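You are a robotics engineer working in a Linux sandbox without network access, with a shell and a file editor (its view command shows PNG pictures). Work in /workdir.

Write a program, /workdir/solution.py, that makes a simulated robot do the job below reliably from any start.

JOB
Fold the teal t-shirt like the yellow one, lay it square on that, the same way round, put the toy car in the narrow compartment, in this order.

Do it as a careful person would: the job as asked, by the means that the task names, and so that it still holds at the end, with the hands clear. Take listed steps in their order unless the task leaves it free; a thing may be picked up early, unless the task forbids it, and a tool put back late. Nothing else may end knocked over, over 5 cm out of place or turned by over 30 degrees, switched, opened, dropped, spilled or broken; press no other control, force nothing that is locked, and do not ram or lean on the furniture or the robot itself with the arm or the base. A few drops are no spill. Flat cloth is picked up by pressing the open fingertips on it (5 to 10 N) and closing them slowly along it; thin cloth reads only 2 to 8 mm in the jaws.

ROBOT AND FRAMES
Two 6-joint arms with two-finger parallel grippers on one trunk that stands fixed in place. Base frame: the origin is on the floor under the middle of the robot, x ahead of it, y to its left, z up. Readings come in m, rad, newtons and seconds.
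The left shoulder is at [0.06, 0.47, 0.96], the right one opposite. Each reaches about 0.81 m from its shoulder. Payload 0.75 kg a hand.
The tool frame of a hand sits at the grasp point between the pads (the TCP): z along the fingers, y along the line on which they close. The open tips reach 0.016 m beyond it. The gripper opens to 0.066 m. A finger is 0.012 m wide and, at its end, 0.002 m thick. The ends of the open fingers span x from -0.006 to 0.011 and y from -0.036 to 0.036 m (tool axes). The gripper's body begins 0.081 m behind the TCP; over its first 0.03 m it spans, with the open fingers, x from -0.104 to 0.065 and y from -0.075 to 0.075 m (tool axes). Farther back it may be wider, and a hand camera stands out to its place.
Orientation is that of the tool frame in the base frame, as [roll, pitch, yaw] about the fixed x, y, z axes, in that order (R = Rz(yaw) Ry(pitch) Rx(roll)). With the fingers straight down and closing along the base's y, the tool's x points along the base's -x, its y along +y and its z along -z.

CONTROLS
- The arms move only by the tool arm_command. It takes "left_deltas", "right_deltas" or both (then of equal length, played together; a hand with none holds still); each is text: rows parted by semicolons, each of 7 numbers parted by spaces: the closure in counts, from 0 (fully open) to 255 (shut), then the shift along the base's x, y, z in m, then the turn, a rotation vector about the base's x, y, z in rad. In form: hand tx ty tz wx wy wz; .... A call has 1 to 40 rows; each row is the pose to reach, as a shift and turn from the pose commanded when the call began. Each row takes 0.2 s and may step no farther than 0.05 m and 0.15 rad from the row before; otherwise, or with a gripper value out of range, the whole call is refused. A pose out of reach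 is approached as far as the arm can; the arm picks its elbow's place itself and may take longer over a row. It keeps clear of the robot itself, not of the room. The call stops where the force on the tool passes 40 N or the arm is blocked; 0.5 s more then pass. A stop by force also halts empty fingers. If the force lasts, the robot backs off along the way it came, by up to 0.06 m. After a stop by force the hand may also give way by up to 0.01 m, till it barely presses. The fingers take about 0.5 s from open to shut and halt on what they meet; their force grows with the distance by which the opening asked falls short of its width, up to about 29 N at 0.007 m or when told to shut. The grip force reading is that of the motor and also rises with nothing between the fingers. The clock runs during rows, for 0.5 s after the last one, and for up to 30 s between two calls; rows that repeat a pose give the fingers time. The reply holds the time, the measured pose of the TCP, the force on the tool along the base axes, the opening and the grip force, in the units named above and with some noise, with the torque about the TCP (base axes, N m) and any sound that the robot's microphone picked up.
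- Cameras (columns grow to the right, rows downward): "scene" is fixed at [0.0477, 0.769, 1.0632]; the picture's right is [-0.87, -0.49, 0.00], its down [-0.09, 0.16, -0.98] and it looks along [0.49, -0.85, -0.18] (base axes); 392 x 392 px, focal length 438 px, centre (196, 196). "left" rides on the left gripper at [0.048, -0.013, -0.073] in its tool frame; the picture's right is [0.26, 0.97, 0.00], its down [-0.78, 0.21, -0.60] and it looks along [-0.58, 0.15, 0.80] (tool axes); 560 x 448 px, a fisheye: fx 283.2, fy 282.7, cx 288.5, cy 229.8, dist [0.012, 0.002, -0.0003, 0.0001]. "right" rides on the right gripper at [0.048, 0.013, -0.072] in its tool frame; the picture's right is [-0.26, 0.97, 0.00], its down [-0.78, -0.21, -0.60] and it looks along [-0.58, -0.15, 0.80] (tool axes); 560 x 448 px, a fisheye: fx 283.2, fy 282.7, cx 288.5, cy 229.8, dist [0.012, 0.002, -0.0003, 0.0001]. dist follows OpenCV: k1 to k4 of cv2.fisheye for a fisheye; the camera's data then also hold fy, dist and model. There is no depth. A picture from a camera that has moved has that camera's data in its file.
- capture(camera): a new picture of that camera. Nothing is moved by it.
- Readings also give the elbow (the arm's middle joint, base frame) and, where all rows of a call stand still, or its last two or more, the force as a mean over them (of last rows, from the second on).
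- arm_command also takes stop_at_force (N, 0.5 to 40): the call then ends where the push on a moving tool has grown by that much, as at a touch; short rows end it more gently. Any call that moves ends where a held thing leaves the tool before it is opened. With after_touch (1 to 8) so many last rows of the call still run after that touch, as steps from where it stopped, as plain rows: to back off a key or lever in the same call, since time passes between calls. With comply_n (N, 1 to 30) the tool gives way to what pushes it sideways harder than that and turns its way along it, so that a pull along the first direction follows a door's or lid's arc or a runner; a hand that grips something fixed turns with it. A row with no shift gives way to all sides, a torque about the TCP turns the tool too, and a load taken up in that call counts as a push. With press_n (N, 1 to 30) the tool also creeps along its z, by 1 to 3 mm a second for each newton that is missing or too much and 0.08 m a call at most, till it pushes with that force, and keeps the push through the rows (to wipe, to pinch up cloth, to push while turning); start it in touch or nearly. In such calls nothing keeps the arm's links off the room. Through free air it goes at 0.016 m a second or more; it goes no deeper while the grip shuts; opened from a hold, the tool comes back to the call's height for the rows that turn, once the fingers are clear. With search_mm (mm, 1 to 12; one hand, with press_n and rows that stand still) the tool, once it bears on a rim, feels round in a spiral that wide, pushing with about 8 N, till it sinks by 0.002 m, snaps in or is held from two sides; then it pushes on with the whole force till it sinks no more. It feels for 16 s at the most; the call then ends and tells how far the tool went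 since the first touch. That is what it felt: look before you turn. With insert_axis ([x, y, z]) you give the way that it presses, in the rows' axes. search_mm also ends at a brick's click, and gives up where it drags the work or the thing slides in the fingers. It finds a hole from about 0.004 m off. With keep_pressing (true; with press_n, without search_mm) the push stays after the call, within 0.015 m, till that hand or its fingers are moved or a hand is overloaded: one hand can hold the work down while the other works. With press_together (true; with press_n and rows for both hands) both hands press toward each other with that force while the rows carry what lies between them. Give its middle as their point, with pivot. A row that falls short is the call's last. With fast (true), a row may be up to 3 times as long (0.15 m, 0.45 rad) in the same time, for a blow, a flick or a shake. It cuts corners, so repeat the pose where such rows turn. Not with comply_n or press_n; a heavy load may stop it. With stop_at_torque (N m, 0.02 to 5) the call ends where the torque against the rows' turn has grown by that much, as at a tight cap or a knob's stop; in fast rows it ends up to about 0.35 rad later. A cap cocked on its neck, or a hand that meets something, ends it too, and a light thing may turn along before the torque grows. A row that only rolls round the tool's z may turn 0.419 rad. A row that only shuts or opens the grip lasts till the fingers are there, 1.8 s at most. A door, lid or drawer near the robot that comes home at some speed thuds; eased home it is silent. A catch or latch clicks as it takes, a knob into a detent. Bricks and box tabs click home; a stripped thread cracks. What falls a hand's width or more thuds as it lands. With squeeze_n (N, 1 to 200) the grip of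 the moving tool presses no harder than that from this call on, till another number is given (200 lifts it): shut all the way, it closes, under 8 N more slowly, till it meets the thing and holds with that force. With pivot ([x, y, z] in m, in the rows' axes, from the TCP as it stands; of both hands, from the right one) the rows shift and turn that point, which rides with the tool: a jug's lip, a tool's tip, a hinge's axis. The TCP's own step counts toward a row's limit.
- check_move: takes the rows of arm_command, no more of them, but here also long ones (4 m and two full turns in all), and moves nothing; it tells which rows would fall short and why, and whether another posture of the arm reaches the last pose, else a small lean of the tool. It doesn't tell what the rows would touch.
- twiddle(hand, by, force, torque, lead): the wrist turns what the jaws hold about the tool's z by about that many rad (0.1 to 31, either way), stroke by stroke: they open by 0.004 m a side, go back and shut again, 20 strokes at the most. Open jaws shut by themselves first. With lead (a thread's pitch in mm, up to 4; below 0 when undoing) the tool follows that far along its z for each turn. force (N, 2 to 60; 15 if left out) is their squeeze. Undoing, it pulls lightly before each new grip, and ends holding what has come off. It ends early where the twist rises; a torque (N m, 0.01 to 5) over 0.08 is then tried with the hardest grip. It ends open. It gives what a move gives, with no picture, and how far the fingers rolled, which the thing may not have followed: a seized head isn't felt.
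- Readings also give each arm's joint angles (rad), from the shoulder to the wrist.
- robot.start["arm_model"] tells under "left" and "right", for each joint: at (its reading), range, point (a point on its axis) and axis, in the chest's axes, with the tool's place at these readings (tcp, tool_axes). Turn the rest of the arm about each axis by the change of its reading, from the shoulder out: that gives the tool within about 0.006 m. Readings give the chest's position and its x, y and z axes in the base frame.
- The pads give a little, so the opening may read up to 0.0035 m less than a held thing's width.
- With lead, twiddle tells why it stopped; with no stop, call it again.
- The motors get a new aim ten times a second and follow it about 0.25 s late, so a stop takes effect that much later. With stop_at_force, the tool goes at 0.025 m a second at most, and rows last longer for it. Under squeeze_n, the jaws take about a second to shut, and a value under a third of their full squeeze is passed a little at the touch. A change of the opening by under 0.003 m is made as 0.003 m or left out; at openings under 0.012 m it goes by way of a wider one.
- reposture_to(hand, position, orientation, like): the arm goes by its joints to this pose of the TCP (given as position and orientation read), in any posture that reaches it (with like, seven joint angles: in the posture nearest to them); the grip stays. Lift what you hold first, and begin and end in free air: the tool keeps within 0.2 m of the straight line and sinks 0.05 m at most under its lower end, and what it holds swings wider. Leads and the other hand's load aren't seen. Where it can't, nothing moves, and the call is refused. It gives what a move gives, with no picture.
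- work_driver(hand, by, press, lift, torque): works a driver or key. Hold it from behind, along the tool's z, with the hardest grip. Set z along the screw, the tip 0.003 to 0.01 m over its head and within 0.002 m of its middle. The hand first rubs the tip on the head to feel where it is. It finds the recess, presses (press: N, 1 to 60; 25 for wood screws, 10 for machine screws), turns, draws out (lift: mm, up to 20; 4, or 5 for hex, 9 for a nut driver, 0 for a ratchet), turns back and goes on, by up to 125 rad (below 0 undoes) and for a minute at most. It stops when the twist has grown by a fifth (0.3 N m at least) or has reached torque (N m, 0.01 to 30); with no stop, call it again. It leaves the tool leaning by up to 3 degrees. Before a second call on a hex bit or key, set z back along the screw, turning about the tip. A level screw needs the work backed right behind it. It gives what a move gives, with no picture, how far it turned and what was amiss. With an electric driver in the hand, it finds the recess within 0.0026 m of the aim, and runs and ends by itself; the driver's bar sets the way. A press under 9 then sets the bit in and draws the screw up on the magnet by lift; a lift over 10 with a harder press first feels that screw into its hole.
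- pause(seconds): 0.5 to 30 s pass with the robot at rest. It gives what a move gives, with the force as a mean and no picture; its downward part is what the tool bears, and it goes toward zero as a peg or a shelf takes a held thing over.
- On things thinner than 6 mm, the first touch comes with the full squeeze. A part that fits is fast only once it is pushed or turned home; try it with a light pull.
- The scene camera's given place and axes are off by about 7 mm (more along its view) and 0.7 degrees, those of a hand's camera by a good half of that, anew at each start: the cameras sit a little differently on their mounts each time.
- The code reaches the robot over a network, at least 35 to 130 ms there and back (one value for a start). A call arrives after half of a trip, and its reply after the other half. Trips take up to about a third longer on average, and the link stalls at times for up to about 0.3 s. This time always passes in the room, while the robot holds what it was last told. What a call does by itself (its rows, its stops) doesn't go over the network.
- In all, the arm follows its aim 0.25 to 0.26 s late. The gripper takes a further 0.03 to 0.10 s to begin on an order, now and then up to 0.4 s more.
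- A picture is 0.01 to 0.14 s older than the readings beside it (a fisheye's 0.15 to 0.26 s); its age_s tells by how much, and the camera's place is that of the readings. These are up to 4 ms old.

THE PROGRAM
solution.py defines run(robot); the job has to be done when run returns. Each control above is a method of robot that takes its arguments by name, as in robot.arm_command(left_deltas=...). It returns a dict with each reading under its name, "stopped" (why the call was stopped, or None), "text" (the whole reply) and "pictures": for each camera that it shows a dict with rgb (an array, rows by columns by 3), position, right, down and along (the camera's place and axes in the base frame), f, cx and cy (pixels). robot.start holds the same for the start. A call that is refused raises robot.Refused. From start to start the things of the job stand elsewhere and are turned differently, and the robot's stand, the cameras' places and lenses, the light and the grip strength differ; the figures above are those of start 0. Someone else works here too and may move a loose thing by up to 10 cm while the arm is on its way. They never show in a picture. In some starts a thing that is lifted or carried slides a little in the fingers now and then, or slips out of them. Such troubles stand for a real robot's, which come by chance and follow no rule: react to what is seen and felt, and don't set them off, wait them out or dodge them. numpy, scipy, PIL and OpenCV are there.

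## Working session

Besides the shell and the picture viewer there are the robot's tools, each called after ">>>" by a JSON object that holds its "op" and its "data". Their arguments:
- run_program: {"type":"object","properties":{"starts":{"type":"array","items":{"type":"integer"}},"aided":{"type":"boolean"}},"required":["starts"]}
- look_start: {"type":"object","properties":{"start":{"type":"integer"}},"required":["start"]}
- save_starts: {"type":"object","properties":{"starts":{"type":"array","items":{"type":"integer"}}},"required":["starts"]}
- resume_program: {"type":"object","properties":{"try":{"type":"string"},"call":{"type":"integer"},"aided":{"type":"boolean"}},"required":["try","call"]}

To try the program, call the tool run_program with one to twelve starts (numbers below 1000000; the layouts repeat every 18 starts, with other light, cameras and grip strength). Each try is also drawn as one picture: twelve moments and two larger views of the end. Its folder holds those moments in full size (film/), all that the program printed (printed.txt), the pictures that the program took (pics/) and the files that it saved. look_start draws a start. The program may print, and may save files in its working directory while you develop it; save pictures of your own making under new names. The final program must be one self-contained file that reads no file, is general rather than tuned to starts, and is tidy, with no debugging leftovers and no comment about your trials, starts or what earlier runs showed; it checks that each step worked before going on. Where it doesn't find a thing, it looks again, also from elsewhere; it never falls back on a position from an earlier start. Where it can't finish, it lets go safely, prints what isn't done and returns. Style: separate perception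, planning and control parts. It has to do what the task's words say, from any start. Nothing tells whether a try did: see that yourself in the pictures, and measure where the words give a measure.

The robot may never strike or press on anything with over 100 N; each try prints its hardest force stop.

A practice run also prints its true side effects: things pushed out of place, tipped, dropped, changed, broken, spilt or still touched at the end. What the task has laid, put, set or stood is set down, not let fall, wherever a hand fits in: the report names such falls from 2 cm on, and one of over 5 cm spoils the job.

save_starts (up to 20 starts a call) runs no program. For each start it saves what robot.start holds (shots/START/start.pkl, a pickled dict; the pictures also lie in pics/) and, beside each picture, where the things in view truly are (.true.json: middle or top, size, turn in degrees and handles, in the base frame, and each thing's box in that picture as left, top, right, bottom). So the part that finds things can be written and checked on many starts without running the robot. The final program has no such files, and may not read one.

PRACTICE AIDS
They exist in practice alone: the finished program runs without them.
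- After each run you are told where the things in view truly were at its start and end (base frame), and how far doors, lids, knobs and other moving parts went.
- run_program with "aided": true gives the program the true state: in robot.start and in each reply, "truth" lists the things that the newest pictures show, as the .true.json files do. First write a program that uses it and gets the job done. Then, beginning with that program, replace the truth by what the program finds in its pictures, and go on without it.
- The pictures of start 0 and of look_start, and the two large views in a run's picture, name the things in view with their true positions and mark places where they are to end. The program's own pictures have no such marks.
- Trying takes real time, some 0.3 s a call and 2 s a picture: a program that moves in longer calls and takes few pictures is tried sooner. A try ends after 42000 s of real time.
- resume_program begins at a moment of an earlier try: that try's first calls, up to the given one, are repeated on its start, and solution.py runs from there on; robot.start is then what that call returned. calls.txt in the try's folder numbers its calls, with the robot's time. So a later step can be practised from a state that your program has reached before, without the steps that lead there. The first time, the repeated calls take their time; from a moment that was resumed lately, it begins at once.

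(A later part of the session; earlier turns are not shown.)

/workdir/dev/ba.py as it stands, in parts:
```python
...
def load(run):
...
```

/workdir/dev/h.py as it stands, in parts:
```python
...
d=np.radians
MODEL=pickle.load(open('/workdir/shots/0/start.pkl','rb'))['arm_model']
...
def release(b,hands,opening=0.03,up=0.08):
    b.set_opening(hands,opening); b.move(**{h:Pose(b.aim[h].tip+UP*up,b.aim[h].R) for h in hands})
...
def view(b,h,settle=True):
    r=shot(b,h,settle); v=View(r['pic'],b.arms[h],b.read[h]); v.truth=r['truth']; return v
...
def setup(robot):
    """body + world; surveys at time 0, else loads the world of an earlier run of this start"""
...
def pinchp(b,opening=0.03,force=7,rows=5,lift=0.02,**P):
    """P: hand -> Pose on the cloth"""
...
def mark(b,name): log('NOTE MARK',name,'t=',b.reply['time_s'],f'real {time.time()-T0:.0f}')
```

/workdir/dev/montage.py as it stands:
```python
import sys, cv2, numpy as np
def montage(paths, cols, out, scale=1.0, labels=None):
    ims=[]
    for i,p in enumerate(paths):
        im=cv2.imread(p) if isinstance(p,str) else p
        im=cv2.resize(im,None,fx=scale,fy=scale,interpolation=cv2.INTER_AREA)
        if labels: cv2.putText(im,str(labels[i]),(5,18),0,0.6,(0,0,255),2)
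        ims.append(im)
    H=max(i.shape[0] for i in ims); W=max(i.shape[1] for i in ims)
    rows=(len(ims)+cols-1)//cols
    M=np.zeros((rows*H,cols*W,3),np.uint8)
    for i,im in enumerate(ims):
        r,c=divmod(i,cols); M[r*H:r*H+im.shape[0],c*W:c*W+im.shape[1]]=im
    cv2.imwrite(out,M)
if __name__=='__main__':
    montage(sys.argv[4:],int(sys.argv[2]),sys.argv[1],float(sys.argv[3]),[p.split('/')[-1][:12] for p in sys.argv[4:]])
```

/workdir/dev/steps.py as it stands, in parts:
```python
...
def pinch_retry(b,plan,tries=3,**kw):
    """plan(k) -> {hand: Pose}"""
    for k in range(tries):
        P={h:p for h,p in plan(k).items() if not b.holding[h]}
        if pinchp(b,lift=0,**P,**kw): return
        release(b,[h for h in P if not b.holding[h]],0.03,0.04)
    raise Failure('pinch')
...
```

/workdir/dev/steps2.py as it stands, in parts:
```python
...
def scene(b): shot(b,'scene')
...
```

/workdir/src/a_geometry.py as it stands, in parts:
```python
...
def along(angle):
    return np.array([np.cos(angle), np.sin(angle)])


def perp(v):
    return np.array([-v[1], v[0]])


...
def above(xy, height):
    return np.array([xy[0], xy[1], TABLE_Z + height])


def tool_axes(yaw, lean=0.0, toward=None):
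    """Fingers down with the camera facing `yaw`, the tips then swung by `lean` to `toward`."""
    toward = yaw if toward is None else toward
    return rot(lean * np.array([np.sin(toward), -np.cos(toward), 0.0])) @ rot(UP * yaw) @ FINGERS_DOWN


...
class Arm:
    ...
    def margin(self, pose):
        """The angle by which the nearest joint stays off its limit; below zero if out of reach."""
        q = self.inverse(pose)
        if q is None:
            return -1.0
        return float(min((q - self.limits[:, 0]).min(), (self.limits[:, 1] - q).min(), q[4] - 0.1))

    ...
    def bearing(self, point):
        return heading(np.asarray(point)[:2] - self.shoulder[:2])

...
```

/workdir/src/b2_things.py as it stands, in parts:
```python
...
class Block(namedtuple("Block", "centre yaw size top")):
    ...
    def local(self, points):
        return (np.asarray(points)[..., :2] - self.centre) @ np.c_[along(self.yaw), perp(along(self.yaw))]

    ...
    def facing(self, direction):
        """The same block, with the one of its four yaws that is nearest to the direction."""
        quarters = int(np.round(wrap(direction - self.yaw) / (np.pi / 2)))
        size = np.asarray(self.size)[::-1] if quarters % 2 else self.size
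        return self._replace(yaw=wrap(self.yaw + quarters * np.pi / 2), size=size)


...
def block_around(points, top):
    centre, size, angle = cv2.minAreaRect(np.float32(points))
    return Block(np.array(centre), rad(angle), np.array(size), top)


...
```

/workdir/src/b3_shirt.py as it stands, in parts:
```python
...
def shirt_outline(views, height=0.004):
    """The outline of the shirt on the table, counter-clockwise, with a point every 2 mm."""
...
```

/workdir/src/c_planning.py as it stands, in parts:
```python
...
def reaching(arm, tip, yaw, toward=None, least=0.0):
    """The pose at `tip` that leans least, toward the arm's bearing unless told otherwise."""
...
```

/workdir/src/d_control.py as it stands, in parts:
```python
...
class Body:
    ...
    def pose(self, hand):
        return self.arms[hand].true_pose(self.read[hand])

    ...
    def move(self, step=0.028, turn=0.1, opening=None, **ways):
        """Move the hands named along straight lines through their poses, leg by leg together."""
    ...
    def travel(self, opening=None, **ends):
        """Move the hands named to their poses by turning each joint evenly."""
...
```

```bash
cd /workdir; cat src/b1_calibration.py; cat dev/g.sh dev/mv.py dev/crop.py; cat dev/layouts.py; ls runs | tail -30
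```

```text
# =====================================================================================
# Perception: pictures and calibration
# =====================================================================================

Table = namedtuple("Table", "near far left")


class View(Camera):
    """A picture of a hand's camera, placed where the arm's errors say that it truly was."""

    def __init__(self, picture, arm, read):
        super().__init__(picture)
        self.arm, self.read_p, self.read_R = arm, self.p, self.R
        q = arm.inverse(read)
        self.joints, self.load = arm.frames(q)[:2], arm.gravity_torque(q)
        self.place()
        smooth = cv2.GaussianBlur(self.rgb.astype(np.float32), (0, 0), 0.8) + 4
        bright = smooth.mean(2) > 0.6 * np.percentile(smooth.mean(2), 85)
        tint = np.log(smooth / smooth.mean(2, keepdims=True))
        plain = bright & (np.linalg.norm(tint - np.median(tint[bright], 0), axis=2) < 0.12)
        self.colour = smooth / np.median(smooth[plain if plain.any() else bright], 0)
        dark = (self.colour.max(2) < 0.3).astype(np.uint8)
        self.hidden = cv2.dilate(cv2.morphologyEx(dark, cv2.MORPH_OPEN, disc(2)), disc(4)) > 0

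    def place(self):
        errors, R, t = self.arm.errors, np.eye(3), np.zeros(3)
        for point, axis, angle in zip(*self.joints, errors[:6] + errors[6:12] * self.load):
            turn = rot(axis * angle)
            t, R = R @ (point - turn @ point) + t, R @ turn
        self.p = R @ (self.read_p + self.read_R @ errors[15:]) + t
        self.R = R @ self.read_R @ rot(errors[12:15])


def disc(radius):
    return cv2.getStructuringElement(cv2.MORPH_ELLIPSE, (2 * radius + 1,) * 2)


def spread(items, count):
    """At most `count` of the items, taken evenly."""
    return items[np.linspace(0, len(items) - 1, min(len(items), count)).astype(int)]


def sample(image, pixels):
    """The image's values at these (column, row) places; zero outside of it."""
    pixels = np.asarray(pixels, np.float32) - 0.5
    flat = pixels.ndim == 2
    values = cv2.remap(image.astype(np.float32), pixels[None] if flat else pixels, None, cv2.INTER_LINEAR)
    return values[0] if flat else values


def edge_points(view):
    """The picture's edges to a fraction of a pixel, strongest first, and the way across each."""
    shade = np.log(cv2.GaussianBlur(view.colour, (0, 0), 0.9) + 0.05)
    dx, dy = (cv2.Sobel(shade, cv2.CV_32F, *order) / 8 for order in ((1, 0), (0, 1)))
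    channel = np.argmax(dx * dx + dy * dy, 2)[..., None]
    dx, dy = (np.take_along_axis(g, channel, 2)[..., 0] for g in (dx, dy))
    strength = np.hypot(dx, dy)
    edges = cv2.Canny((dx * 1e4).astype(np.int16), (dy * 1e4).astype(np.int16), 70, 130, L2gradient=True)
    edges[view.hidden] = edges[:4] = edges[-4:] = edges[:, :4] = edges[:, -4:] = 0
    rows, columns = np.nonzero(edges)
    peak = strength[rows, columns]
    across = np.c_[dx[rows, columns], dy[rows, columns]] / peak[:, None]
    pixels = np.c_[columns, rows] + 0.5
    before, after = sample(strength, pixels - across), sample(strength, pixels + across)
    pixels += across * np.clip((before - after) / (2 * (before - 2 * peak + after) - 1e-9), -0.7, 0.7)[:, None]
    order = np.argsort(-peak)
    return pixels[order], across[order]


def straight_edges(view):
    """Eight rays along each long straight edge of the room, in the camera's axes."""
    pixels, across = edge_points(view)
    tint = sample(view.colour, pixels)
    plain = np.abs(np.log(tint[:, 0] / tint[:, 1])) < 0.13
    pixels, across = pixels[plain], across[plain]
    rays = view.own_rays(pixels)
    normals = np.cross(rays, view.own_rays(pixels + across[:, ::-1] * [-1, 1]))
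    normals /= np.linalg.norm(normals, axis=1, keepdims=True)
    free, lines = np.ones(len(rays), bool), []
    for seed in range(len(rays)):
        if not free[seed]:
            continue
        members = np.nonzero(free & (normals @ normals[seed] > 0.985) & (rays @ rays[seed] > np.cos(0.08))
                             & (np.abs(rays @ normals[seed]) < 0.007))[0]
        for _ in range(6):
            if len(members) < 12:
                break
            plane = np.linalg.svd(rays[members], full_matrices=False)[2][2]
            plane *= np.sign(plane @ normals[seed])
            members = np.nonzero(free & (normals @ plane > 0.97) & (np.abs(rays @ plane) < 0.003))[0]
            run = rays[members] @ np.cross(plane, rays[seed])
            members, run = members[np.argsort(run)], np.sort(run)
            piece = np.cumsum(np.diff(run, prepend=run[:1]) > 0.04)
            members = members[piece == piece[np.argmin(np.abs(run))]] if len(members) else members
        free[members] = free[seed] = False
        if len(members) >= 45:
            lines.append(np.array([unit(rays[part].mean(0)) for part in np.array_split(members, 8)]))
    return lines


def shared_features(views):
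    """For each pair of views, the rays to the features that both show."""
    sift, found = cv2.SIFT_create(contrastThreshold=0.006, edgeThreshold=7), []
    for view in views:
        clear = cv2.erode((~view.hidden).astype(np.uint8), disc(3))
        points, codes = sift.detectAndCompute(cv2.cvtColor(view.rgb, cv2.COLOR_RGB2GRAY), clear)
        if len(points) > 5:
            rays = view.own_rays(np.array([p.pt for p in points]) + 0.25)
            found.append((view, rays, np.sqrt(codes / codes.sum(1, keepdims=True))))
    pairs = []
    for (a, rays_a, codes_a), (b, rays_b, codes_b) in itertools.combinations(found, 2):
        likeness = codes_a @ codes_b.T
        best, unlike = likeness.argmax(1), np.sqrt(np.maximum(1 - np.sort(likeness, 1)[:, -2:], 0))
        good = (unlike[:, 1] < 0.78 * unlike[:, 0]) & (likeness.argmax(0)[best] == np.arange(len(best)))
        good &= np.abs(ray_gaps(a, rays_a, b, rays_b[best])) < 0.1
        if good.sum() >= 6 and dist(a.p, b.p) > 0.04:
            kept = spread(np.nonzero(good)[0], 12)
            pairs.append((a, rays_a[kept], b, rays_b[best[kept]]))
    return pairs


def ray_gaps(a, rays_a, b, rays_b):
    """The angles by which rays of two views miss each other."""
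    base, rays_a, rays_b = unit(b.p - a.p), rays_a @ a.R.T, rays_b @ b.R.T
    side_a, side_b = np.cross(base, rays_a), np.cross(base, rays_b)
    return (side_a * rays_b).sum(1) / np.sqrt((side_a ** 2 + side_b ** 2).sum(1) + 1e-9)


def line_misfit(view, rays, axis, point=None):
    """The angles between an edge's rays and a line along that axis (through that point)."""
    rays = rays @ view.R.T
    return rays @ unit(np.cross(rays.mean(0) if point is None else point - view.p, np.eye(3)[axis]))


def table_edge(lines, axis, low, high, tolerance):
    """The place across `axis` where most edges agree at the table's height, and these edges."""
    seen = []
    for view, rays in lines:
        ways = rays @ view.R.T
        if ways[:, 2].max() < -0.2:
            places = view.p + ways * ((TABLE_Z - view.p[2]) / ways[:, 2])[:, None]
            place, length = places[:, 1 - axis].mean(), np.ptp(places[:, axis])
            if low < place < high and length > 0.08 and np.ptp(places[:, 1 - axis]) < 6 * tolerance * length:
                seen.append((place, dist(ways[0], ways[-1]), view, rays))
    if not seen:
        return 0.0, []
    places, weights = np.array([s[:2] for s in seen]).T
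    middle = places[np.argmax(np.exp(-((places[:, None] - places) / tolerance) ** 2) @ weights)]
    return middle, [s[2:] for s in seen if abs(s[0] - middle) < 1.5 * tolerance]


ERROR_SPREAD = np.r_[0.02, 0.02, 0.02, 0.05, 0.05, 0.08, 1e-4, 0.003, 0.003, 0.02, 0.02, 1e-4,
                     [0.007] * 3, [0.004] * 3]
EDGE_RANGES = ((1, 0.1, 0.5), (1, 0.82, 1.2), (0, 0.25, 0.75))     # the table's near, far and left edges


def softened(errors):
    """Residuals whose squares grow only slowly beyond one, so that outliers count for little."""
    return np.sign(errors) * np.sqrt(np.log1p(errors ** 2))


def calibrate(views, arms):
    """Find the arms' errors from the room's square edges and from features; gives the table."""
    lines = [(view, rays) for view in views for rays in straight_edges(view)]
    pairs = shared_features(views)
    usual = [Pose(above((0.44, arm.shoulder[1] / 2), 0.1), FINGERS_DOWN) for arm in arms]

    def apply(x):
        for arm, errors in zip(arms, x[:36].reshape(2, 18)):
            arm.errors = errors * ERROR_SPREAD
        for view in views:
            view.place()

    def residuals(x, scale, square, edges):
        apply(x)
        angles = [ray_gaps(*pair) for pair in pairs] + [line_misfit(*line) for line in square]
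        for (axis, _, _), (_, members), place in zip(EDGE_RANGES, edges, x[36:] / 100):
            angles += 3 * [line_misfit(*line, axis, above((place, place), 0)) for line in members]
        tips = [(arm.true_pose(pose).tip - pose.tip) / 0.0015 for arm, pose in zip(arms, usual)]
        return np.concatenate([0.3 * softened(np.concatenate(angles + [[]]) / scale), *tips, x[:36]])

    x = np.zeros(39)
    for scale, tolerance in ((0.02, 0.0), (0.006, 0.02), (0.003, 0.012), (0.0015, 0.006)):
        edges = [table_edge(lines, *limits, tolerance) for limits in EDGE_RANGES]
        x[36:] = [100 * place for place, _ in edges]
        square = [(view, rays, axis) for view, rays in lines for axis in range(3)
                  if np.abs(line_misfit(view, rays, axis)).max() < 4 * scale * dist(rays[0], rays[-1])]
        x = least_squares(residuals, x, args=(scale, square, edges), max_nfev=6).x
        apply(x)
    if not all(members for _, members in edges):
        raise Failure("the table's edges are not seen")
    return Table(*x[36:] / 100)
#!/bin/bash
for r in /workdir/runs/$1*; do echo == $(basename $r); grep -E "PINCH|stopped|SHORT|NOTE" $r/log.txt | sed 's/np.float64//g; s/array//g; s/\([0-9]\.[0-9][0-9][0-9][0-9]\)[0-9]*/\1/g' | cut -c1-${2:-200}; done
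"""multi-run view: python3 dev/mv.py RUN ids(-1,r2..) cols scale [starts] ; top views relative to the bench"""
from tv import *
runs=sorted([p for a in sys.argv[1].split(',') for p in glob.glob(f'/workdir/runs/{a}*')],key=lambda p:(p.split('/')[-1][:3],int(p.split('start')[-1])))
if len(sys.argv)>5: runs=[p for p in runs if p.split('start')[-1] in sys.argv[5].split(',')]
from layouts import LAY
ims=[]; lab=[]; k=float(sys.argv[4])
for p in runs:
    s=int(p.split('start')[-1]); dx=LAY[s%18][0]; y0={5:0.09,16:0.04}.get(s%18,-0.05)
    if not os.path.exists(p+'/log.pkl'): continue
    L=pickle.load(open(p+'/log.pkl','rb'))
    G=grid(0.26+dx,0.76+dx,y0-0.1,y0+0.5,0.00125/k,0.745)
    for i in sys.argv[2].split(','):
        raw=i.startswith('r'); i=int(i.lstrip('r'))
        if not -len(L)<=i<len(L): ims.append(np.zeros((10,10,3),np.uint8)); lab.append(''); continue
        r=L[i]
        if raw or r['side']=='scene':
            im=bgr(r['pic']['rgb']); f=min(G.shape[0]/im.shape[0],G.shape[1]/im.shape[1]); im=cv2.resize(im,None,fx=f,fy=f,interpolation=cv2.INTER_AREA)
        else: im=topview(r,G)
        ims.append(im); lab.append(f"{p.split('/')[-1].replace('_start',':')}:{i}")
montage(ims,min(len(ims),int(sys.argv[3])),'/workdir/dev/t.png',1,lab)
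"""python3 dev/crop.py RUN spec... ; spec: id:t[cx,cy,half,z] top view, id:c[x0,y0,size] crop of raw"""
from tv import *
L=pickle.load(open(runpath(sys.argv[1])+'/log.pkl','rb')); ims=[]; lab=[]; N=int(os.environ.get('N',385))
for s in sys.argv[3:]:
    i,k=s.split(':'); r=L[int(i)]; a=eval(k[1:])
    if k[0]=='t': im=topview(r,grid(a[0]-a[2],a[0]+a[2],a[1]-a[2],a[1]+a[2],2*a[2]/N,a[3]))
    else: im=cv2.resize(bgr(r['pic']['rgb'])[a[1]:a[1]+a[2],a[0]:a[0]+a[2]],(N,N),interpolation=cv2.INTER_CUBIC)
    ims.append(im[:N,:N]); lab.append(i)
montage(ims,int(sys.argv[2]),'/workdir/dev/t.png',1,lab)
# start: (table dx, dy, box x,y,yaw, yellow x,y, car x,y,yaw)
LAY={0:(0,0,.721,-.301,-82,.754,-.296,.475,-.253,115),1:(0,0,.728,-.281,-63,.757,-.265,.458,-.415,60),2:(-.05,.05,.627,-.289,-92,.659,-.289,.421,-.144,-91),
3:(-.1,0,.611,-.28,-75,.643,-.271,.376,-.192,142),4:(0,0,.706,-.244,-77,.738,-.236,.389,-.154,9),5:(-.1,.1,.529,-.096,-106,.56,-.104,.296,-.196,-85),
6:(-.1,-.1,.558,-.356,-107,.59,-.364,.308,-.358,-95),7:(-.05,-.05,.656,-.389,-96,.689,-.392,.398,-.285,3),8:(0,0,.669,-.237,-106,.7,-.245,.412,-.225,-106),
9:(-.05,-.05,.614,-.278,-66,.643,-.263,.353,-.347,-115),10:(0,.1,.635,-.203,-82,.668,-.198,.399,-.311,84),11:(.05,-.05,.722,-.316,-116,.752,-.33,.444,-.375,-73),
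12:(-.1,0,.63,-.196,-87,.663,-.193,.289,-.329,-179),13:(0,0,.708,-.233,-117,.738,-.247,.447,-.27,84),14:(-.1,0,.625,-.302,-99,.657,-.306,.348,-.358,-56),
15:(-.1,0,.613,-.245,-106,.645,-.253,.338,-.162,-149),16:(-.1,.1,.434,-.104,-90,.467,-.103,.401,-.311,64),17:(-.05,-.15,.609,-.352,-83,.641,-.347,.38,-.346,-87)}
if __name__=='__main__':
    from h import *
    ims=[]; k=300
    px=lambda p:(int((0.65-p[1])*k),int((1.0-p[0])*k))
    def rect(im,c,yaw,sx,sy,col):
        u=along(d(yaw)); P=[np.array(c)+u*a*sx/2+perp(u)*b*sy/2 for a,b in ((1,1),(1,-1),(-1,-1),(-1,1))]; cv2.polylines(im,[np.array([px(p) for p in P])],True,col,2)
    for s,(dx,dy,bx,by,byaw,yx,yy,cx,cy,cyaw) in LAY.items():
        im=np.full((260,370,3),255,np.uint8)
        cv2.rectangle(im,px((0.335+dx,0.47+dy)),px((0.98+dx,-0.8)),(200,220,230),-1)
        rect(im,(0.865+dx,0.29+dy),2,.226,.322,(200,100,255)); rect(im,(bx,by),byaw,.216,.312,(200,100,255)); rect(im,(yx,yy),byaw,.18,.2,(0,200,200)); rect(im,(cx,cy),cyaw,.074,.041,(0,0,255))
        for p in ((.563,-.495),(.485,-.52)): cv2.circle(im,px((p[0]+dx,p[1]+dy)),6,(90,90,90),-1)
        for y in (0.47,-0.47):
            for r in (0.595,0.70): cv2.circle(im,px((0.06,y)),int(r*k),(255,0,0) if y>0 else (0,150,0),1)
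        cv2.line(im,px((0.2,0)),px((1,0)),(0,0,0),1)
        ims.append(im)
    montage(ims,5,'/workdir/dev/t.png',1,list(LAY))
014_start14
014_start15
014_start16
014_start17
014_start9
015_start0
016_start0
017_start0
018_start0
019_start0
020_start0
021_start0
022_start0
023_start0
023_start11
023_start17
023_start2
023_start3
023_start5
024_start0
024_start3
025_start0
026_start3
027_start0
028_start0
029_start0
030_start0
031_start0
032_start0
033_start0
```

View /workdir/start0/pics/000_scene.png

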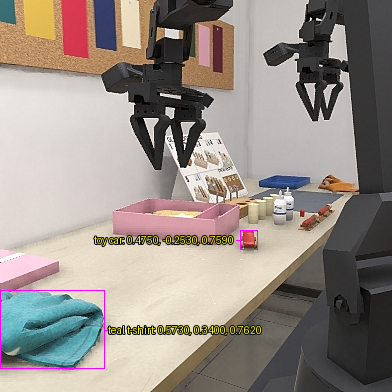

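```bash
cd /workdir; python3 dev/layouts.py; cp dev/t.png dev/u.png; dev/g.sh 033 | tail -30; cat runs/033_start0/calls.txt | cut -c1-80 | tail -40; python3 dev/mv.py 033 0,1,2,3 4 0.9
```

```text
== 033_start0
NOTE world Table(near=(0.3345), far=(1.0124), left=(0.4715)) -0.05
NOTE MARK setup t= 77.7 real 3
NOTE lie Lie(origin=([ 0.4156, -0.0516]), angle=(0.0217), fit=0.9765)
NOTE edge -1 [ 7  3  0 -1 -4  0  5  0 -2 -2 -4 -3 -2 -2 -1  0  2  2  3  6]
NOTE corners Corner(place=([ 0.5493, -0.0613]), inward=([-0.7078,  0.7064]), sharpness=(1.5107)) Corner(place=([0.6403, 0.2286]), inward=([-0.9577, -0.2878]), sharpness=(1.6326))
PINCH left [0.6342 0.2268 0.7421] at [0.6323 0.2247 0.7415] 0.0036 6.7
PINCH right [ 0.542  -0.046   0.7421] at [ 0.5402 -0.0423  0.7465] 0.0023 28.9
NOTE flaps [(0.0979), 0.033]
NOTE margins {'left': [0.15, 0.21, 0.46, 0.56, 0.62, 0.61, 0.59], 'right': [0.16, 0.17, 0.18, 0.19, 0.19, 0.17, 0.17]}
NOTE MARK fold2 t= 102.0 real 134
NOTE strip Block(centre=([0.4236, 0.1282]), yaw=(1.6220), size=([0.3897, 0.1792]), top=0)
NOTE ends [0.4218 0.3066] [ 0.4383 -0.0646]
PINCH left [0.4222 0.2976 0.74  ] at [0.4224 0.2961 0.7405] 0.0025 9.1
NOTE MARK fold3 t= 129.0 real 255
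NOTE packet Block(centre=([0.4288, 0.0086]), yaw=(-1.6263), size=([0.1886, 0.1835]), top=0)
NOTE shift 0.03
34 70.9 s arm_command
35 72.9 s arm_command
36 74.4 s arm_command
37 75.6 s arm_command
38 77.7 s arm_command
39 78.5 s arm_command
40 81.2 s arm_command
41 82.3 s pause
42 82.3 s capture
43 84.3 s arm_command
44 85.4 s pause
45 85.4 s capture
46 88.3 s arm_command
47 89.5 s arm_command
48 91.4 s arm_command
49 93.3 s arm_command
50 97.3 s arm_command
51 98.3 s arm_command
52 99.7 s arm_command
53 102.0 s arm_command
54 104.3 s arm_command
55 105.3 s pause
56 105.3 s capture
57 107.3 s arm_command
58 108.4 s pause
59 108.4 s capture
60 112.3 s arm_command
61 113.4 s arm_command
62 114.6 s arm_command
63 116.5 s arm_command
64 119.5 s arm_command
65 119.5 s capture
66 121.9 s arm_command
67 127.6 s arm_command
68 129.0 s arm_command
69 131.3 s arm_command
70 132.4 s pause
71 132.4 s capture
72 135.4 s arm_command
73 136.9 s arm_command
```

View /workdir/dev/u.png

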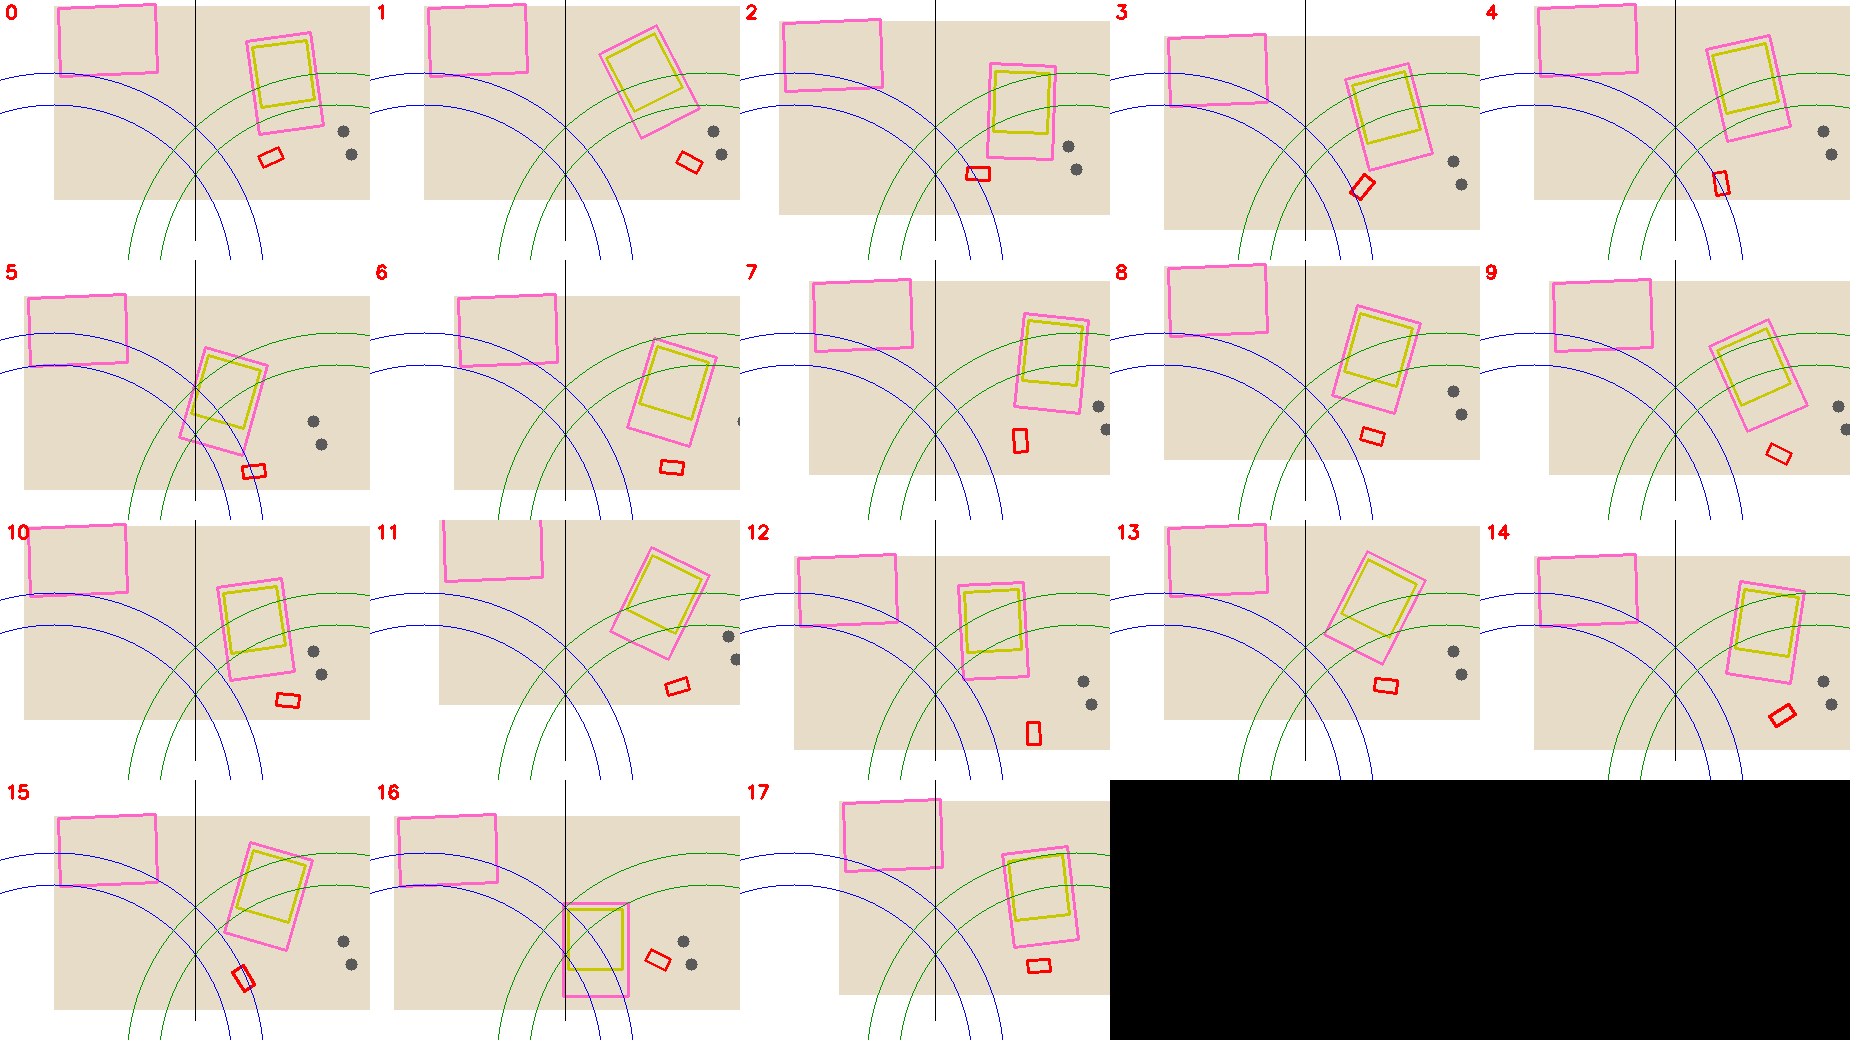

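View /workdir/dev/t.png

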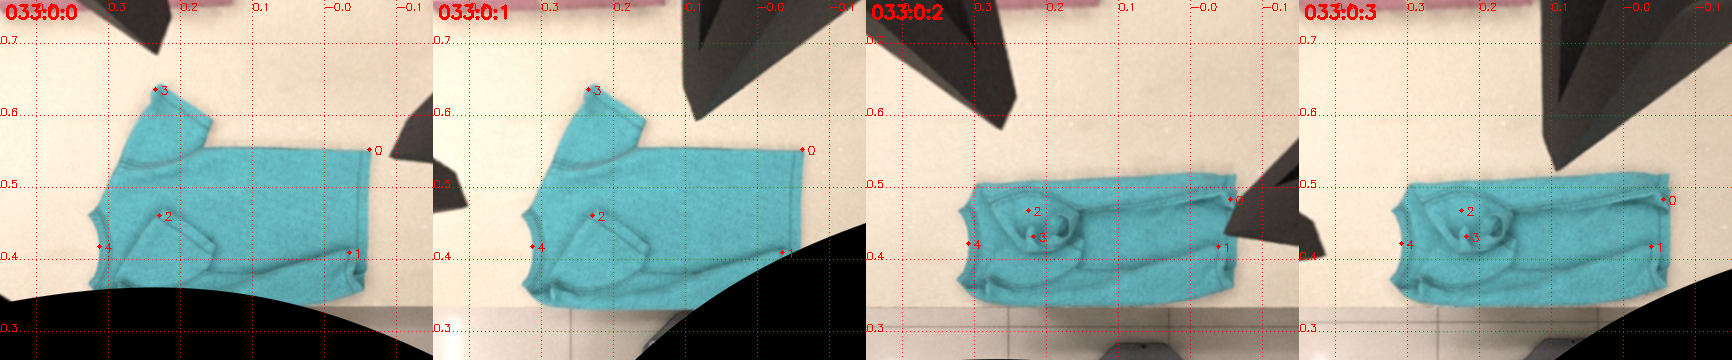

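```bash
cd /workdir; N=520 python3 dev/crop.py 033 3 "3:t[0.43,0.13,0.22,0.75]" "4:c[0,100,292]" "5:t[0.43,0.02,0.14,0.755]"; grep shot runs/033_start0/log.txt | cut -c1-400
```

```text
  shot 0 left truth [[0.552, -0.063, 0.742], [0.41, -0.036, 0.749], [0.461, 0.228, 0.752], [0.636, 0.234, 0.75]] [0.417, 0.312, 0.742] 0.74 0.773
  shot 1 left truth [[0.552, -0.063, 0.742], [0.41, -0.036, 0.749], [0.461, 0.228, 0.752], [0.636, 0.234, 0.75]] [0.417, 0.312, 0.742] 0.74 0.773
  shot 2 left truth [[0.483, -0.056, 0.749], [0.417, -0.039, 0.75], [0.467, 0.225, 0.748], [0.432, 0.218, 0.774]] [0.422, 0.308, 0.742] 0.54 0.782
  shot 3 left truth [[0.483, -0.056, 0.749], [0.417, -0.039, 0.75], [0.467, 0.225, 0.748], [0.432, 0.218, 0.774]] [0.422, 0.308, 0.742] 0.54 0.782
  shot 4 scene truth [[0.487, -0.055, 0.749], [0.417, -0.039, 0.751], [0.468, 0.121, 0.801], [0.442, 0.101, 0.754]] [0.431, 0.114, 0.861] 0.37 0.861
  shot 5 left truth [[0.484, -0.084, 0.749], [0.412, -0.063, 0.752], [0.478, 0.002, 0.756], [0.453, 0.039, 0.745]] [0.439, -0.049, 0.771] 0.29 0.799
```

View /workdir/dev/t.png

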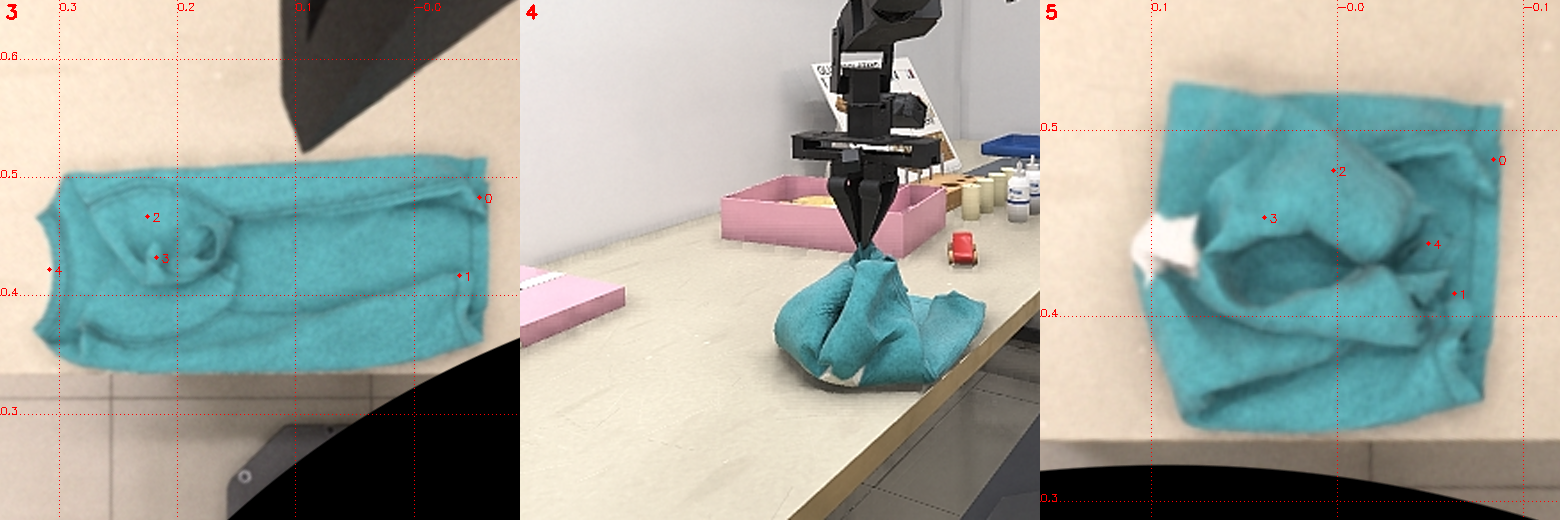

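```bash
cd /workdir; cat > dev/t_r.py <<'E'
from h import *
A={h:Arm(MODEL[h],np.array([0,0,0.96])) for h in HANDS}
print(np.degrees(A['left'].limits).round(), A['left'].lengths)
R=A['right']
for z in (0.74,0.76,0.80,0.82,0.86,0.95,1.0):
    row=[]
    for lean in (0,20,30,40,45,50,55,60,70):
        rs=[r for r in np.arange(0.4,0.85,0.005) if R.margin(Pose(np.array([0.06+r,-0.47,z]),tool_axes(0,d(lean))))>0.13]
        row.append(round(max(rs),3) if rs else None)
    print(z,[float(x) if x else None for x in row])
E
python3 dev/t_r.py; python3 - <<'E'
import json
print(json.dumps(json.load(open('/workdir/shots/0/pics/'+sorted(__import__('os').listdir('/workdir/shots/0/pics'))[-1])))[:3000])
E
ls shots/0/pics
```

```text
[[-175.  175.]
 [-104.   70.]
 [  17.  178.]
 [-175.  175.]
 [-105.  126.]
 [-175.  175.]] (np.float64(0.3058504536534154), 0.300020682620382, 0.1998225212532361)
0.74 [0.575, 0.645, 0.675, 0.695, 0.7, None, None, None, None]
0.76 [0.585, 0.655, 0.68, 0.705, 0.715, None, None, None, None]
0.8 [0.59, 0.66, 0.695, 0.72, 0.73, 0.735, None, None, None]
0.82 [0.59, 0.665, 0.695, 0.725, 0.735, 0.745, 0.75, None, None]
0.86 [0.59, 0.665, 0.7, 0.73, 0.74, 0.755, 0.76, 0.77, None]
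0.95 [0.565, 0.64, 0.68, 0.72, 0.735, 0.75, 0.765, 0.78, 0.795]
1.0 [0.54, 0.62, 0.665, 0.7, 0.72, 0.735, 0.755, 0.77, 0.79]
{"time_s": 0.0, "things": [{"name": "teal t-shirt", "centre": [0.573, 0.34, 0.762], "corners": [[0.453, 0.385, 0.742], [0.508, 0.263, 0.747], [0.656, 0.263, 0.753], [0.649, 0.397, 0.744]], "top_z": 0.8, "own_corners": [[0.488, 0.322, 0.742], [0.578, 0.256, 0.741], [0.635, 0.278, 0.741], [0.464, 0.392, 0.741]], "lies_open": 0.26, "neck": [0.634, 0.346, 0.742], "box": [0, 290, 104, 368]}, {"name": "toy car", "centre": [0.475, -0.253, 0.759], "size": [0.074, 0.041, 0.038], "yaw": 115.0, "tilt": 0, "foot_top_z": [0.74, 0.778], "box": [240, 230, 257, 249]}]}
000_left.json
000_left.png
000_left.true.json
000_right.json
000_right.png
000_right.true.json
000_scene.json
000_scene.png
000_scene.true.json
```

```bash
cd /workdir; cat > dev/steps3.py <<'E'
from steps2 import *
def strip_of(b,w,y=0.18,height=0.45,yaws=(-25,20)):
    V=see(b,(w.x0+0.09,y),yaws,height); o=shirt_outline(V,0.008); k=block_around(o,0).facing(np.pi/2); log('NOTE strip',k); return o,k
def end_points(o,k,sign,inset,side):
    """pinch points (far, near) at one end"""
    q=k.local(o); q[:,0]*=sign; P=[]
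    band=q[(q[:,0]>q[:,0].max()-0.06)&(q[:,0]<q[:,0].max()-0.025)]
    for s in (band[:,1].min()+side,band[:,1].max()-side):
        e=q[abs(q[:,1]-s)<0.005,0].max(); P.append(k.centre+along(k.yaw)*sign*(e-inset)+perp(along(k.yaw))*s)
    return P
def leaning(arm,tip,yaw,least,toward=None): return reaching(arm,tip,yaw,yaw if toward is None else toward,rad(least))
def pinch_at(arm,place,yaw,least,height=0):
    R=leaning(arm,above(place,height-0.012),yaw,least).R
    return Pose(above(place,height)+0.006*np.clip(R[2,0]/0.15,-1,1)*R[:,0],R)
def hem_fold2(b,w,yend=0.125,film=True):
    L,R=b.arms['left'],b.arms['right']; o,k=strip_of(b,w); u=along(k.yaw); Y=(k.yaw-rad(160),k.yaw-rad(20))
    P=lambda j:end_points(o,k,-1,0.016+0.004*j,0.022); log('NOTE hem points',P(0),'collar',end_points(o,k,1,0,0.022))
    pinch_retry(b,lambda j:{h:pinch_at(b.arms[h],p,y,30) for h,p,y in zip(HANDS,P(j),Y)},opening=0.024)
    p=[b.pose(h).tip[:2] for h in HANDS]; T=yend-p[1][1]
    legs=[(0,0.03),(0,0.215),(0.3*T,0.2),(0.6*T,0.14),(0.88*T,0.06),(T,0.03)]
    def go(legs):
        W={h:[reaching(b.arms[h],above(q+u*s,z),y,(y+b.arms[h].bearing(q+u*s))/2,rad(30)) for s,z in legs] for h,q,y in zip(HANDS,p,Y)}
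        log('NOTE margins',{h:[round(b.arms[h].margin(x),2) for x in W[h]] for h in W}); b.move(step=0.025,**W)
    go(legs[:2]); scene(b); view(b,'left'); view(b,'right',False); go(legs[2:4]); scene(b); go(legs[4:]); scene(b)
    release(b,list(HANDS),0.024); b.travel(right=PARK)
E
cat > solution.py <<'E'
import sys; sys.path.insert(0,'/workdir/dev')
from steps3 import *
def run(robot):
    b,w=setup(robot); mark(b,'setup')
    hem_fold2(b,w); mark(b,'fold3')
    strip_of(b,w,0.06,0.35)
E
grep -n "meet\|short\|stretched" runs/03*/calls.txt | head; sed -n 1,40p dev/dry.py
```

```text
"""kinematic dry run stub"""
```

>>> {"op": "resume_program", "data": {"try": "033_start0", "call": 53, "aided": true}}

```text
start 0: the program ran to its end; ended at 137 s after 28 calls; force stops 0; side effects: none; picture: runs/034_start0/film.png
truly, at the start (base frame, m): teal t-shirt middle [0.573, 0.34, 0.762], its own corners (two of the hem, then the upper outer ends) [[0.488, 0.322, 0.742], [0.578, 0.256, 0.741], [0.635, 0.278, 0.741], [0.464, 0.392, 0.741]], the middle of its top edge [0.634, 0.346, 0.742], 26% lying open; toy car middle [0.475, -0.253, 0.759], turned 115.0 degrees
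truly, at the end (base frame, m): teal t-shirt middle [0.432, 0.087, 0.755], its own corners (two of the hem, then the upper outer ends) [[0.488, 0.108, 0.777], [0.415, 0.125, 0.775], [0.48, 0.104, 0.745], [0.434, 0.105, 0.768]], the middle of its top edge [0.441, 0.19, 0.742], 28% lying open; toy car middle [0.475, -0.253, 0.759], turned 115.0 degrees; narrow compartment top [0.601, -0.318, 0.77], turned -82.0 degrees; small glue bottle middle [0.485, -0.52, 0.793], turned -90.0 degrees; round paste brush middle [0.396, -0.554, 0.757], turned 0.0 degrees; spare roller sleeve middle [0.563, -0.495, 0.77], turned 90.0 degrees; pink gift box middle [0.721, -0.301, 0.774], turned -82.0 degrees; small glue bottle middle [0.485, -0.592, 0.793], turned -70.0 degrees
```

```bash
cd /workdir; dev/g.sh 034; grep shot runs/034_start0/log.txt | cut -c1-200; N=400 python3 dev/crop.py 034 4 "2:c[0,100,292]" "3:c[56,0,448]" "4:c[56,0,448]" "5:c[0,100,292]" "6:c[0,100,292]" "7:t[0.43,0.08,0.15,0.755]" "8:t[0.43,0.08,0.15,0.755]"
```

```text
== 034_start0
NOTE world Table(near=(0.3345), far=(1.0124), left=(0.4715)) -0.05
NOTE MARK setup t= 102.0 real 109
NOTE strip Block(centre=([0.4248, 0.1282]), yaw=(1.6066), size=([0.3865, 0.1786]), top=0)
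NOTE hem points [([ 0.4975, -0.0463]), ([ 0.3713, -0.0408])] collar [([0.4811, 0.3078]), ([0.3594, 0.3119])]
PINCH left [ 0.4993 -0.0505  0.7439] at [ 0.5006 -0.0492  0.7467] 0.0029 2.4
PINCH right [ 0.3729 -0.0359  0.743 ] at [ 0.3812 -0.0336  0.7495] 0.0029 3.4
NOTE margins {'left': [0.16, 0.27], 'right': [0.19, 0.67]}
NOTE margins {'left': [0.52, 0.6], 'right': [0.69, 0.57]}
NOTE margins {'left': [0.36, 0.28], 'right': [0.32, 0.2]}
NOTE MARK fold3 t= 130.0 real 259
NOTE strip Block(centre=([0.4364, 0.1052]), yaw=(1.4393), size=([0.1907, 0.1996]), top=0)
  shot 0 left truth [[0.483, -0.056, 0.749], [0.417, -0.039, 0.75], [0.467, 0.225, 0.748], [0.432, 0.218, 0.774]] [0.422, 0.308, 0.742] 0.54 0.782
  shot 1 left truth [[0.483, -0.056, 0.749], [0.417, -0.039, 0.75], [0.467, 0.225, 0.748], [0.432, 0.218, 0.774]] [0.422, 0.308, 0.742] 0.54 0.782
  shot 2 scene truth [[0.504, -0.052, 0.945], [0.418, -0.057, 0.935], [0.48, 0.105, 0.746], [0.44, 0.099, 0.777]] [0.441, 0.191, 0.742] 0.36 0.965
  shot 3 left truth [[0.504, -0.052, 0.946], [0.415, -0.056, 0.933], [0.48, 0.105, 0.746], [0.439, 0.1, 0.777]] [0.441, 0.191, 0.742] 0.36 0.966
  shot 4 right truth [[0.504, -0.052, 0.946], [0.415, -0.056, 0.933], [0.48, 0.105, 0.746], [0.439, 0.1, 0.777]] [0.441, 0.191, 0.742] 0.36 0.966
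  shot 5 scene truth [[0.499, 0.044, 0.869], [0.418, 0.052, 0.852], [0.48, 0.104, 0.747], [0.439, 0.095, 0.778]] [0.441, 0.19, 0.742] 0.28 0.893
  shot 6 scene truth [[0.496, 0.107, 0.764], [0.411, 0.124, 0.771], [0.48, 0.104, 0.744], [0.433, 0.107, 0.767]] [0.441, 0.191, 0.742] 0.27 0.796
  shot 7 left truth [[0.488, 0.108, 0.777], [0.415, 0.125, 0.775], [0.48, 0.104, 0.745], [0.434, 0.105, 0.768]] [0.441, 0.19, 0.742] 0.28 0.8
  shot 8 left truth [[0.488, 0.108, 0.777], [0.415, 0.125, 0.775], [0.48, 0.104, 0.745], [0.434, 0.105, 0.768]] [0.441, 0.19, 0.742] 0.28 0.8
```

View /workdir/dev/t.png

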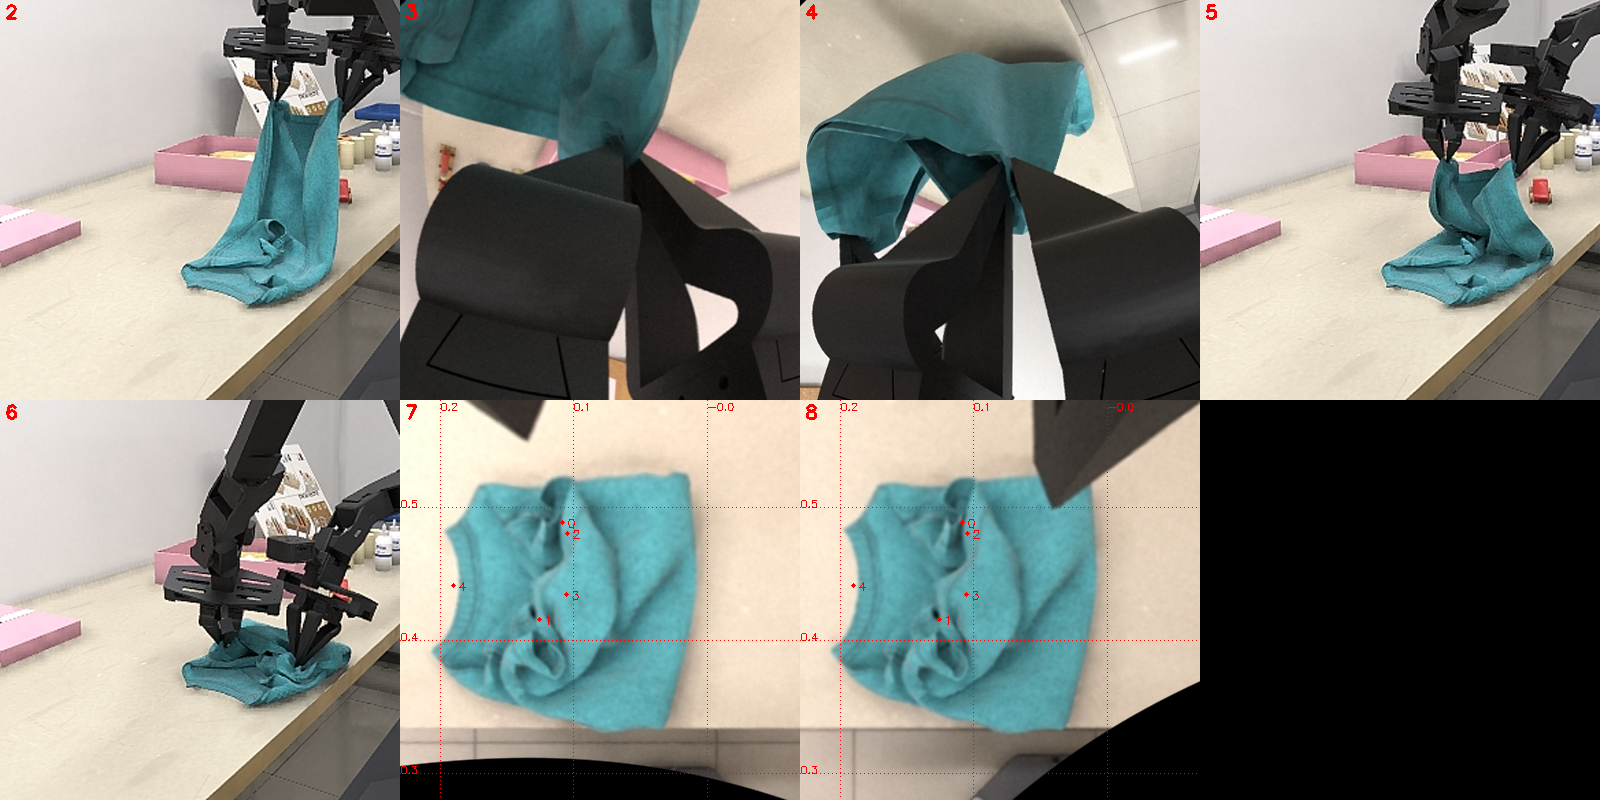

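```bash
cd /workdir; grep -h PINCH runs/031*/log.txt; cat >> dev/steps3.py <<'E'
def roll_test(b,w,side=0.012,opening=0.045,force=7,inset=0.02):
    L,R=b.arms['left'],b.arms['right']; o,k=strip_of(b,w,yaws=(-25,)); u=along(k.yaw); Y=(k.yaw-rad(180),k.yaw)
    q=k.local(o); e=q[abs(q[:,1])<0.05,0].min(); band=q[abs(q[:,0]-e-inset)<0.006]
    P=[k.centre+u*(e+inset)+perp(u)*s for s in (band[:,1].min()+side,band[:,1].max()-side)]; log('NOTE points',P)
    pinchp(b,opening=opening,force=force,lift=0,**{h:pinch_at(b.arms[h],p,y,20) for h,p,y in zip(HANDS,P,Y)})
    view(b,'left',False); view(b,'right',False)
    b.holding={h:False for h in HANDS}
    p=[b.pose(h).tip[:2] for h in HANDS]
    def go(legs):
        W={h:[reaching(b.arms[h],above(q+u*s,z),y,y,rad(20)) for s,z in legs] for h,q,y in zip(HANDS,p,Y)}
        log('NOTE margins',{h:[round(b.arms[h].margin(x),2) for x in W[h]] for h in W}); b.move(step=0.025,**W)
    go([(0,0.03),(0.03,0.15)]); scene(b); view(b,'left'); view(b,'right',False); log('NOTE widths',b.width,b.grip_force)
E
cat > solution.py <<'E'
import sys; sys.path.insert(0,'/workdir/dev')
from steps3 import *
def run(robot):
    b,w=setup(robot); mark(b,'setup')
    roll_test(b,w); mark(b,'fold3')
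E
```

```text
PINCH left [0.6335 0.2289 0.7422] at [0.6314 0.2268 0.7419] 0.004 7.6
PINCH right [ 0.542  -0.046   0.7421] at [ 0.54   -0.0407  0.7462] 0.0025 5.8
PINCH left [ 0.4428 -0.0577  0.743 ] at [ 0.4449 -0.0562  0.7442] 0.0046 3.7
PINCH crease 0.0078 [0.4315 0.1276 0.7564]
```

>>> {"op": "resume_program", "data": {"try": "033_start0", "call": 53, "aided": true}}

```text
start 0: the program ran to its end; ended at 117 s after 14 calls; force stops 0; side effects: gift tee is still touched; picture: runs/035_start0/film.png
truly, at the start (base frame, m): teal t-shirt middle [0.573, 0.34, 0.762], its own corners (two of the hem, then the upper outer ends) [[0.488, 0.322, 0.742], [0.578, 0.256, 0.741], [0.635, 0.278, 0.741], [0.464, 0.392, 0.741]], the middle of its top edge [0.634, 0.346, 0.742], 26% lying open; toy car middle [0.475, -0.253, 0.759], turned 115.0 degrees
truly, at the end (base frame, m): teal t-shirt middle [0.431, 0.114, 0.785], its own corners (two of the hem, then the upper outer ends) [[0.497, -0.031, 0.88], [0.412, -0.018, 0.879], [0.473, 0.19, 0.747], [0.435, 0.18, 0.777]], the middle of its top edge [0.428, 0.273, 0.742], 43% lying open; toy car middle [0.475, -0.253, 0.759], turned 115.0 degrees; pink gift box middle [0.721, -0.301, 0.774], turned -82.0 degrees; folded yellow t-shirt middle [0.754, -0.296, 0.774], turned -82.0 degrees
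```

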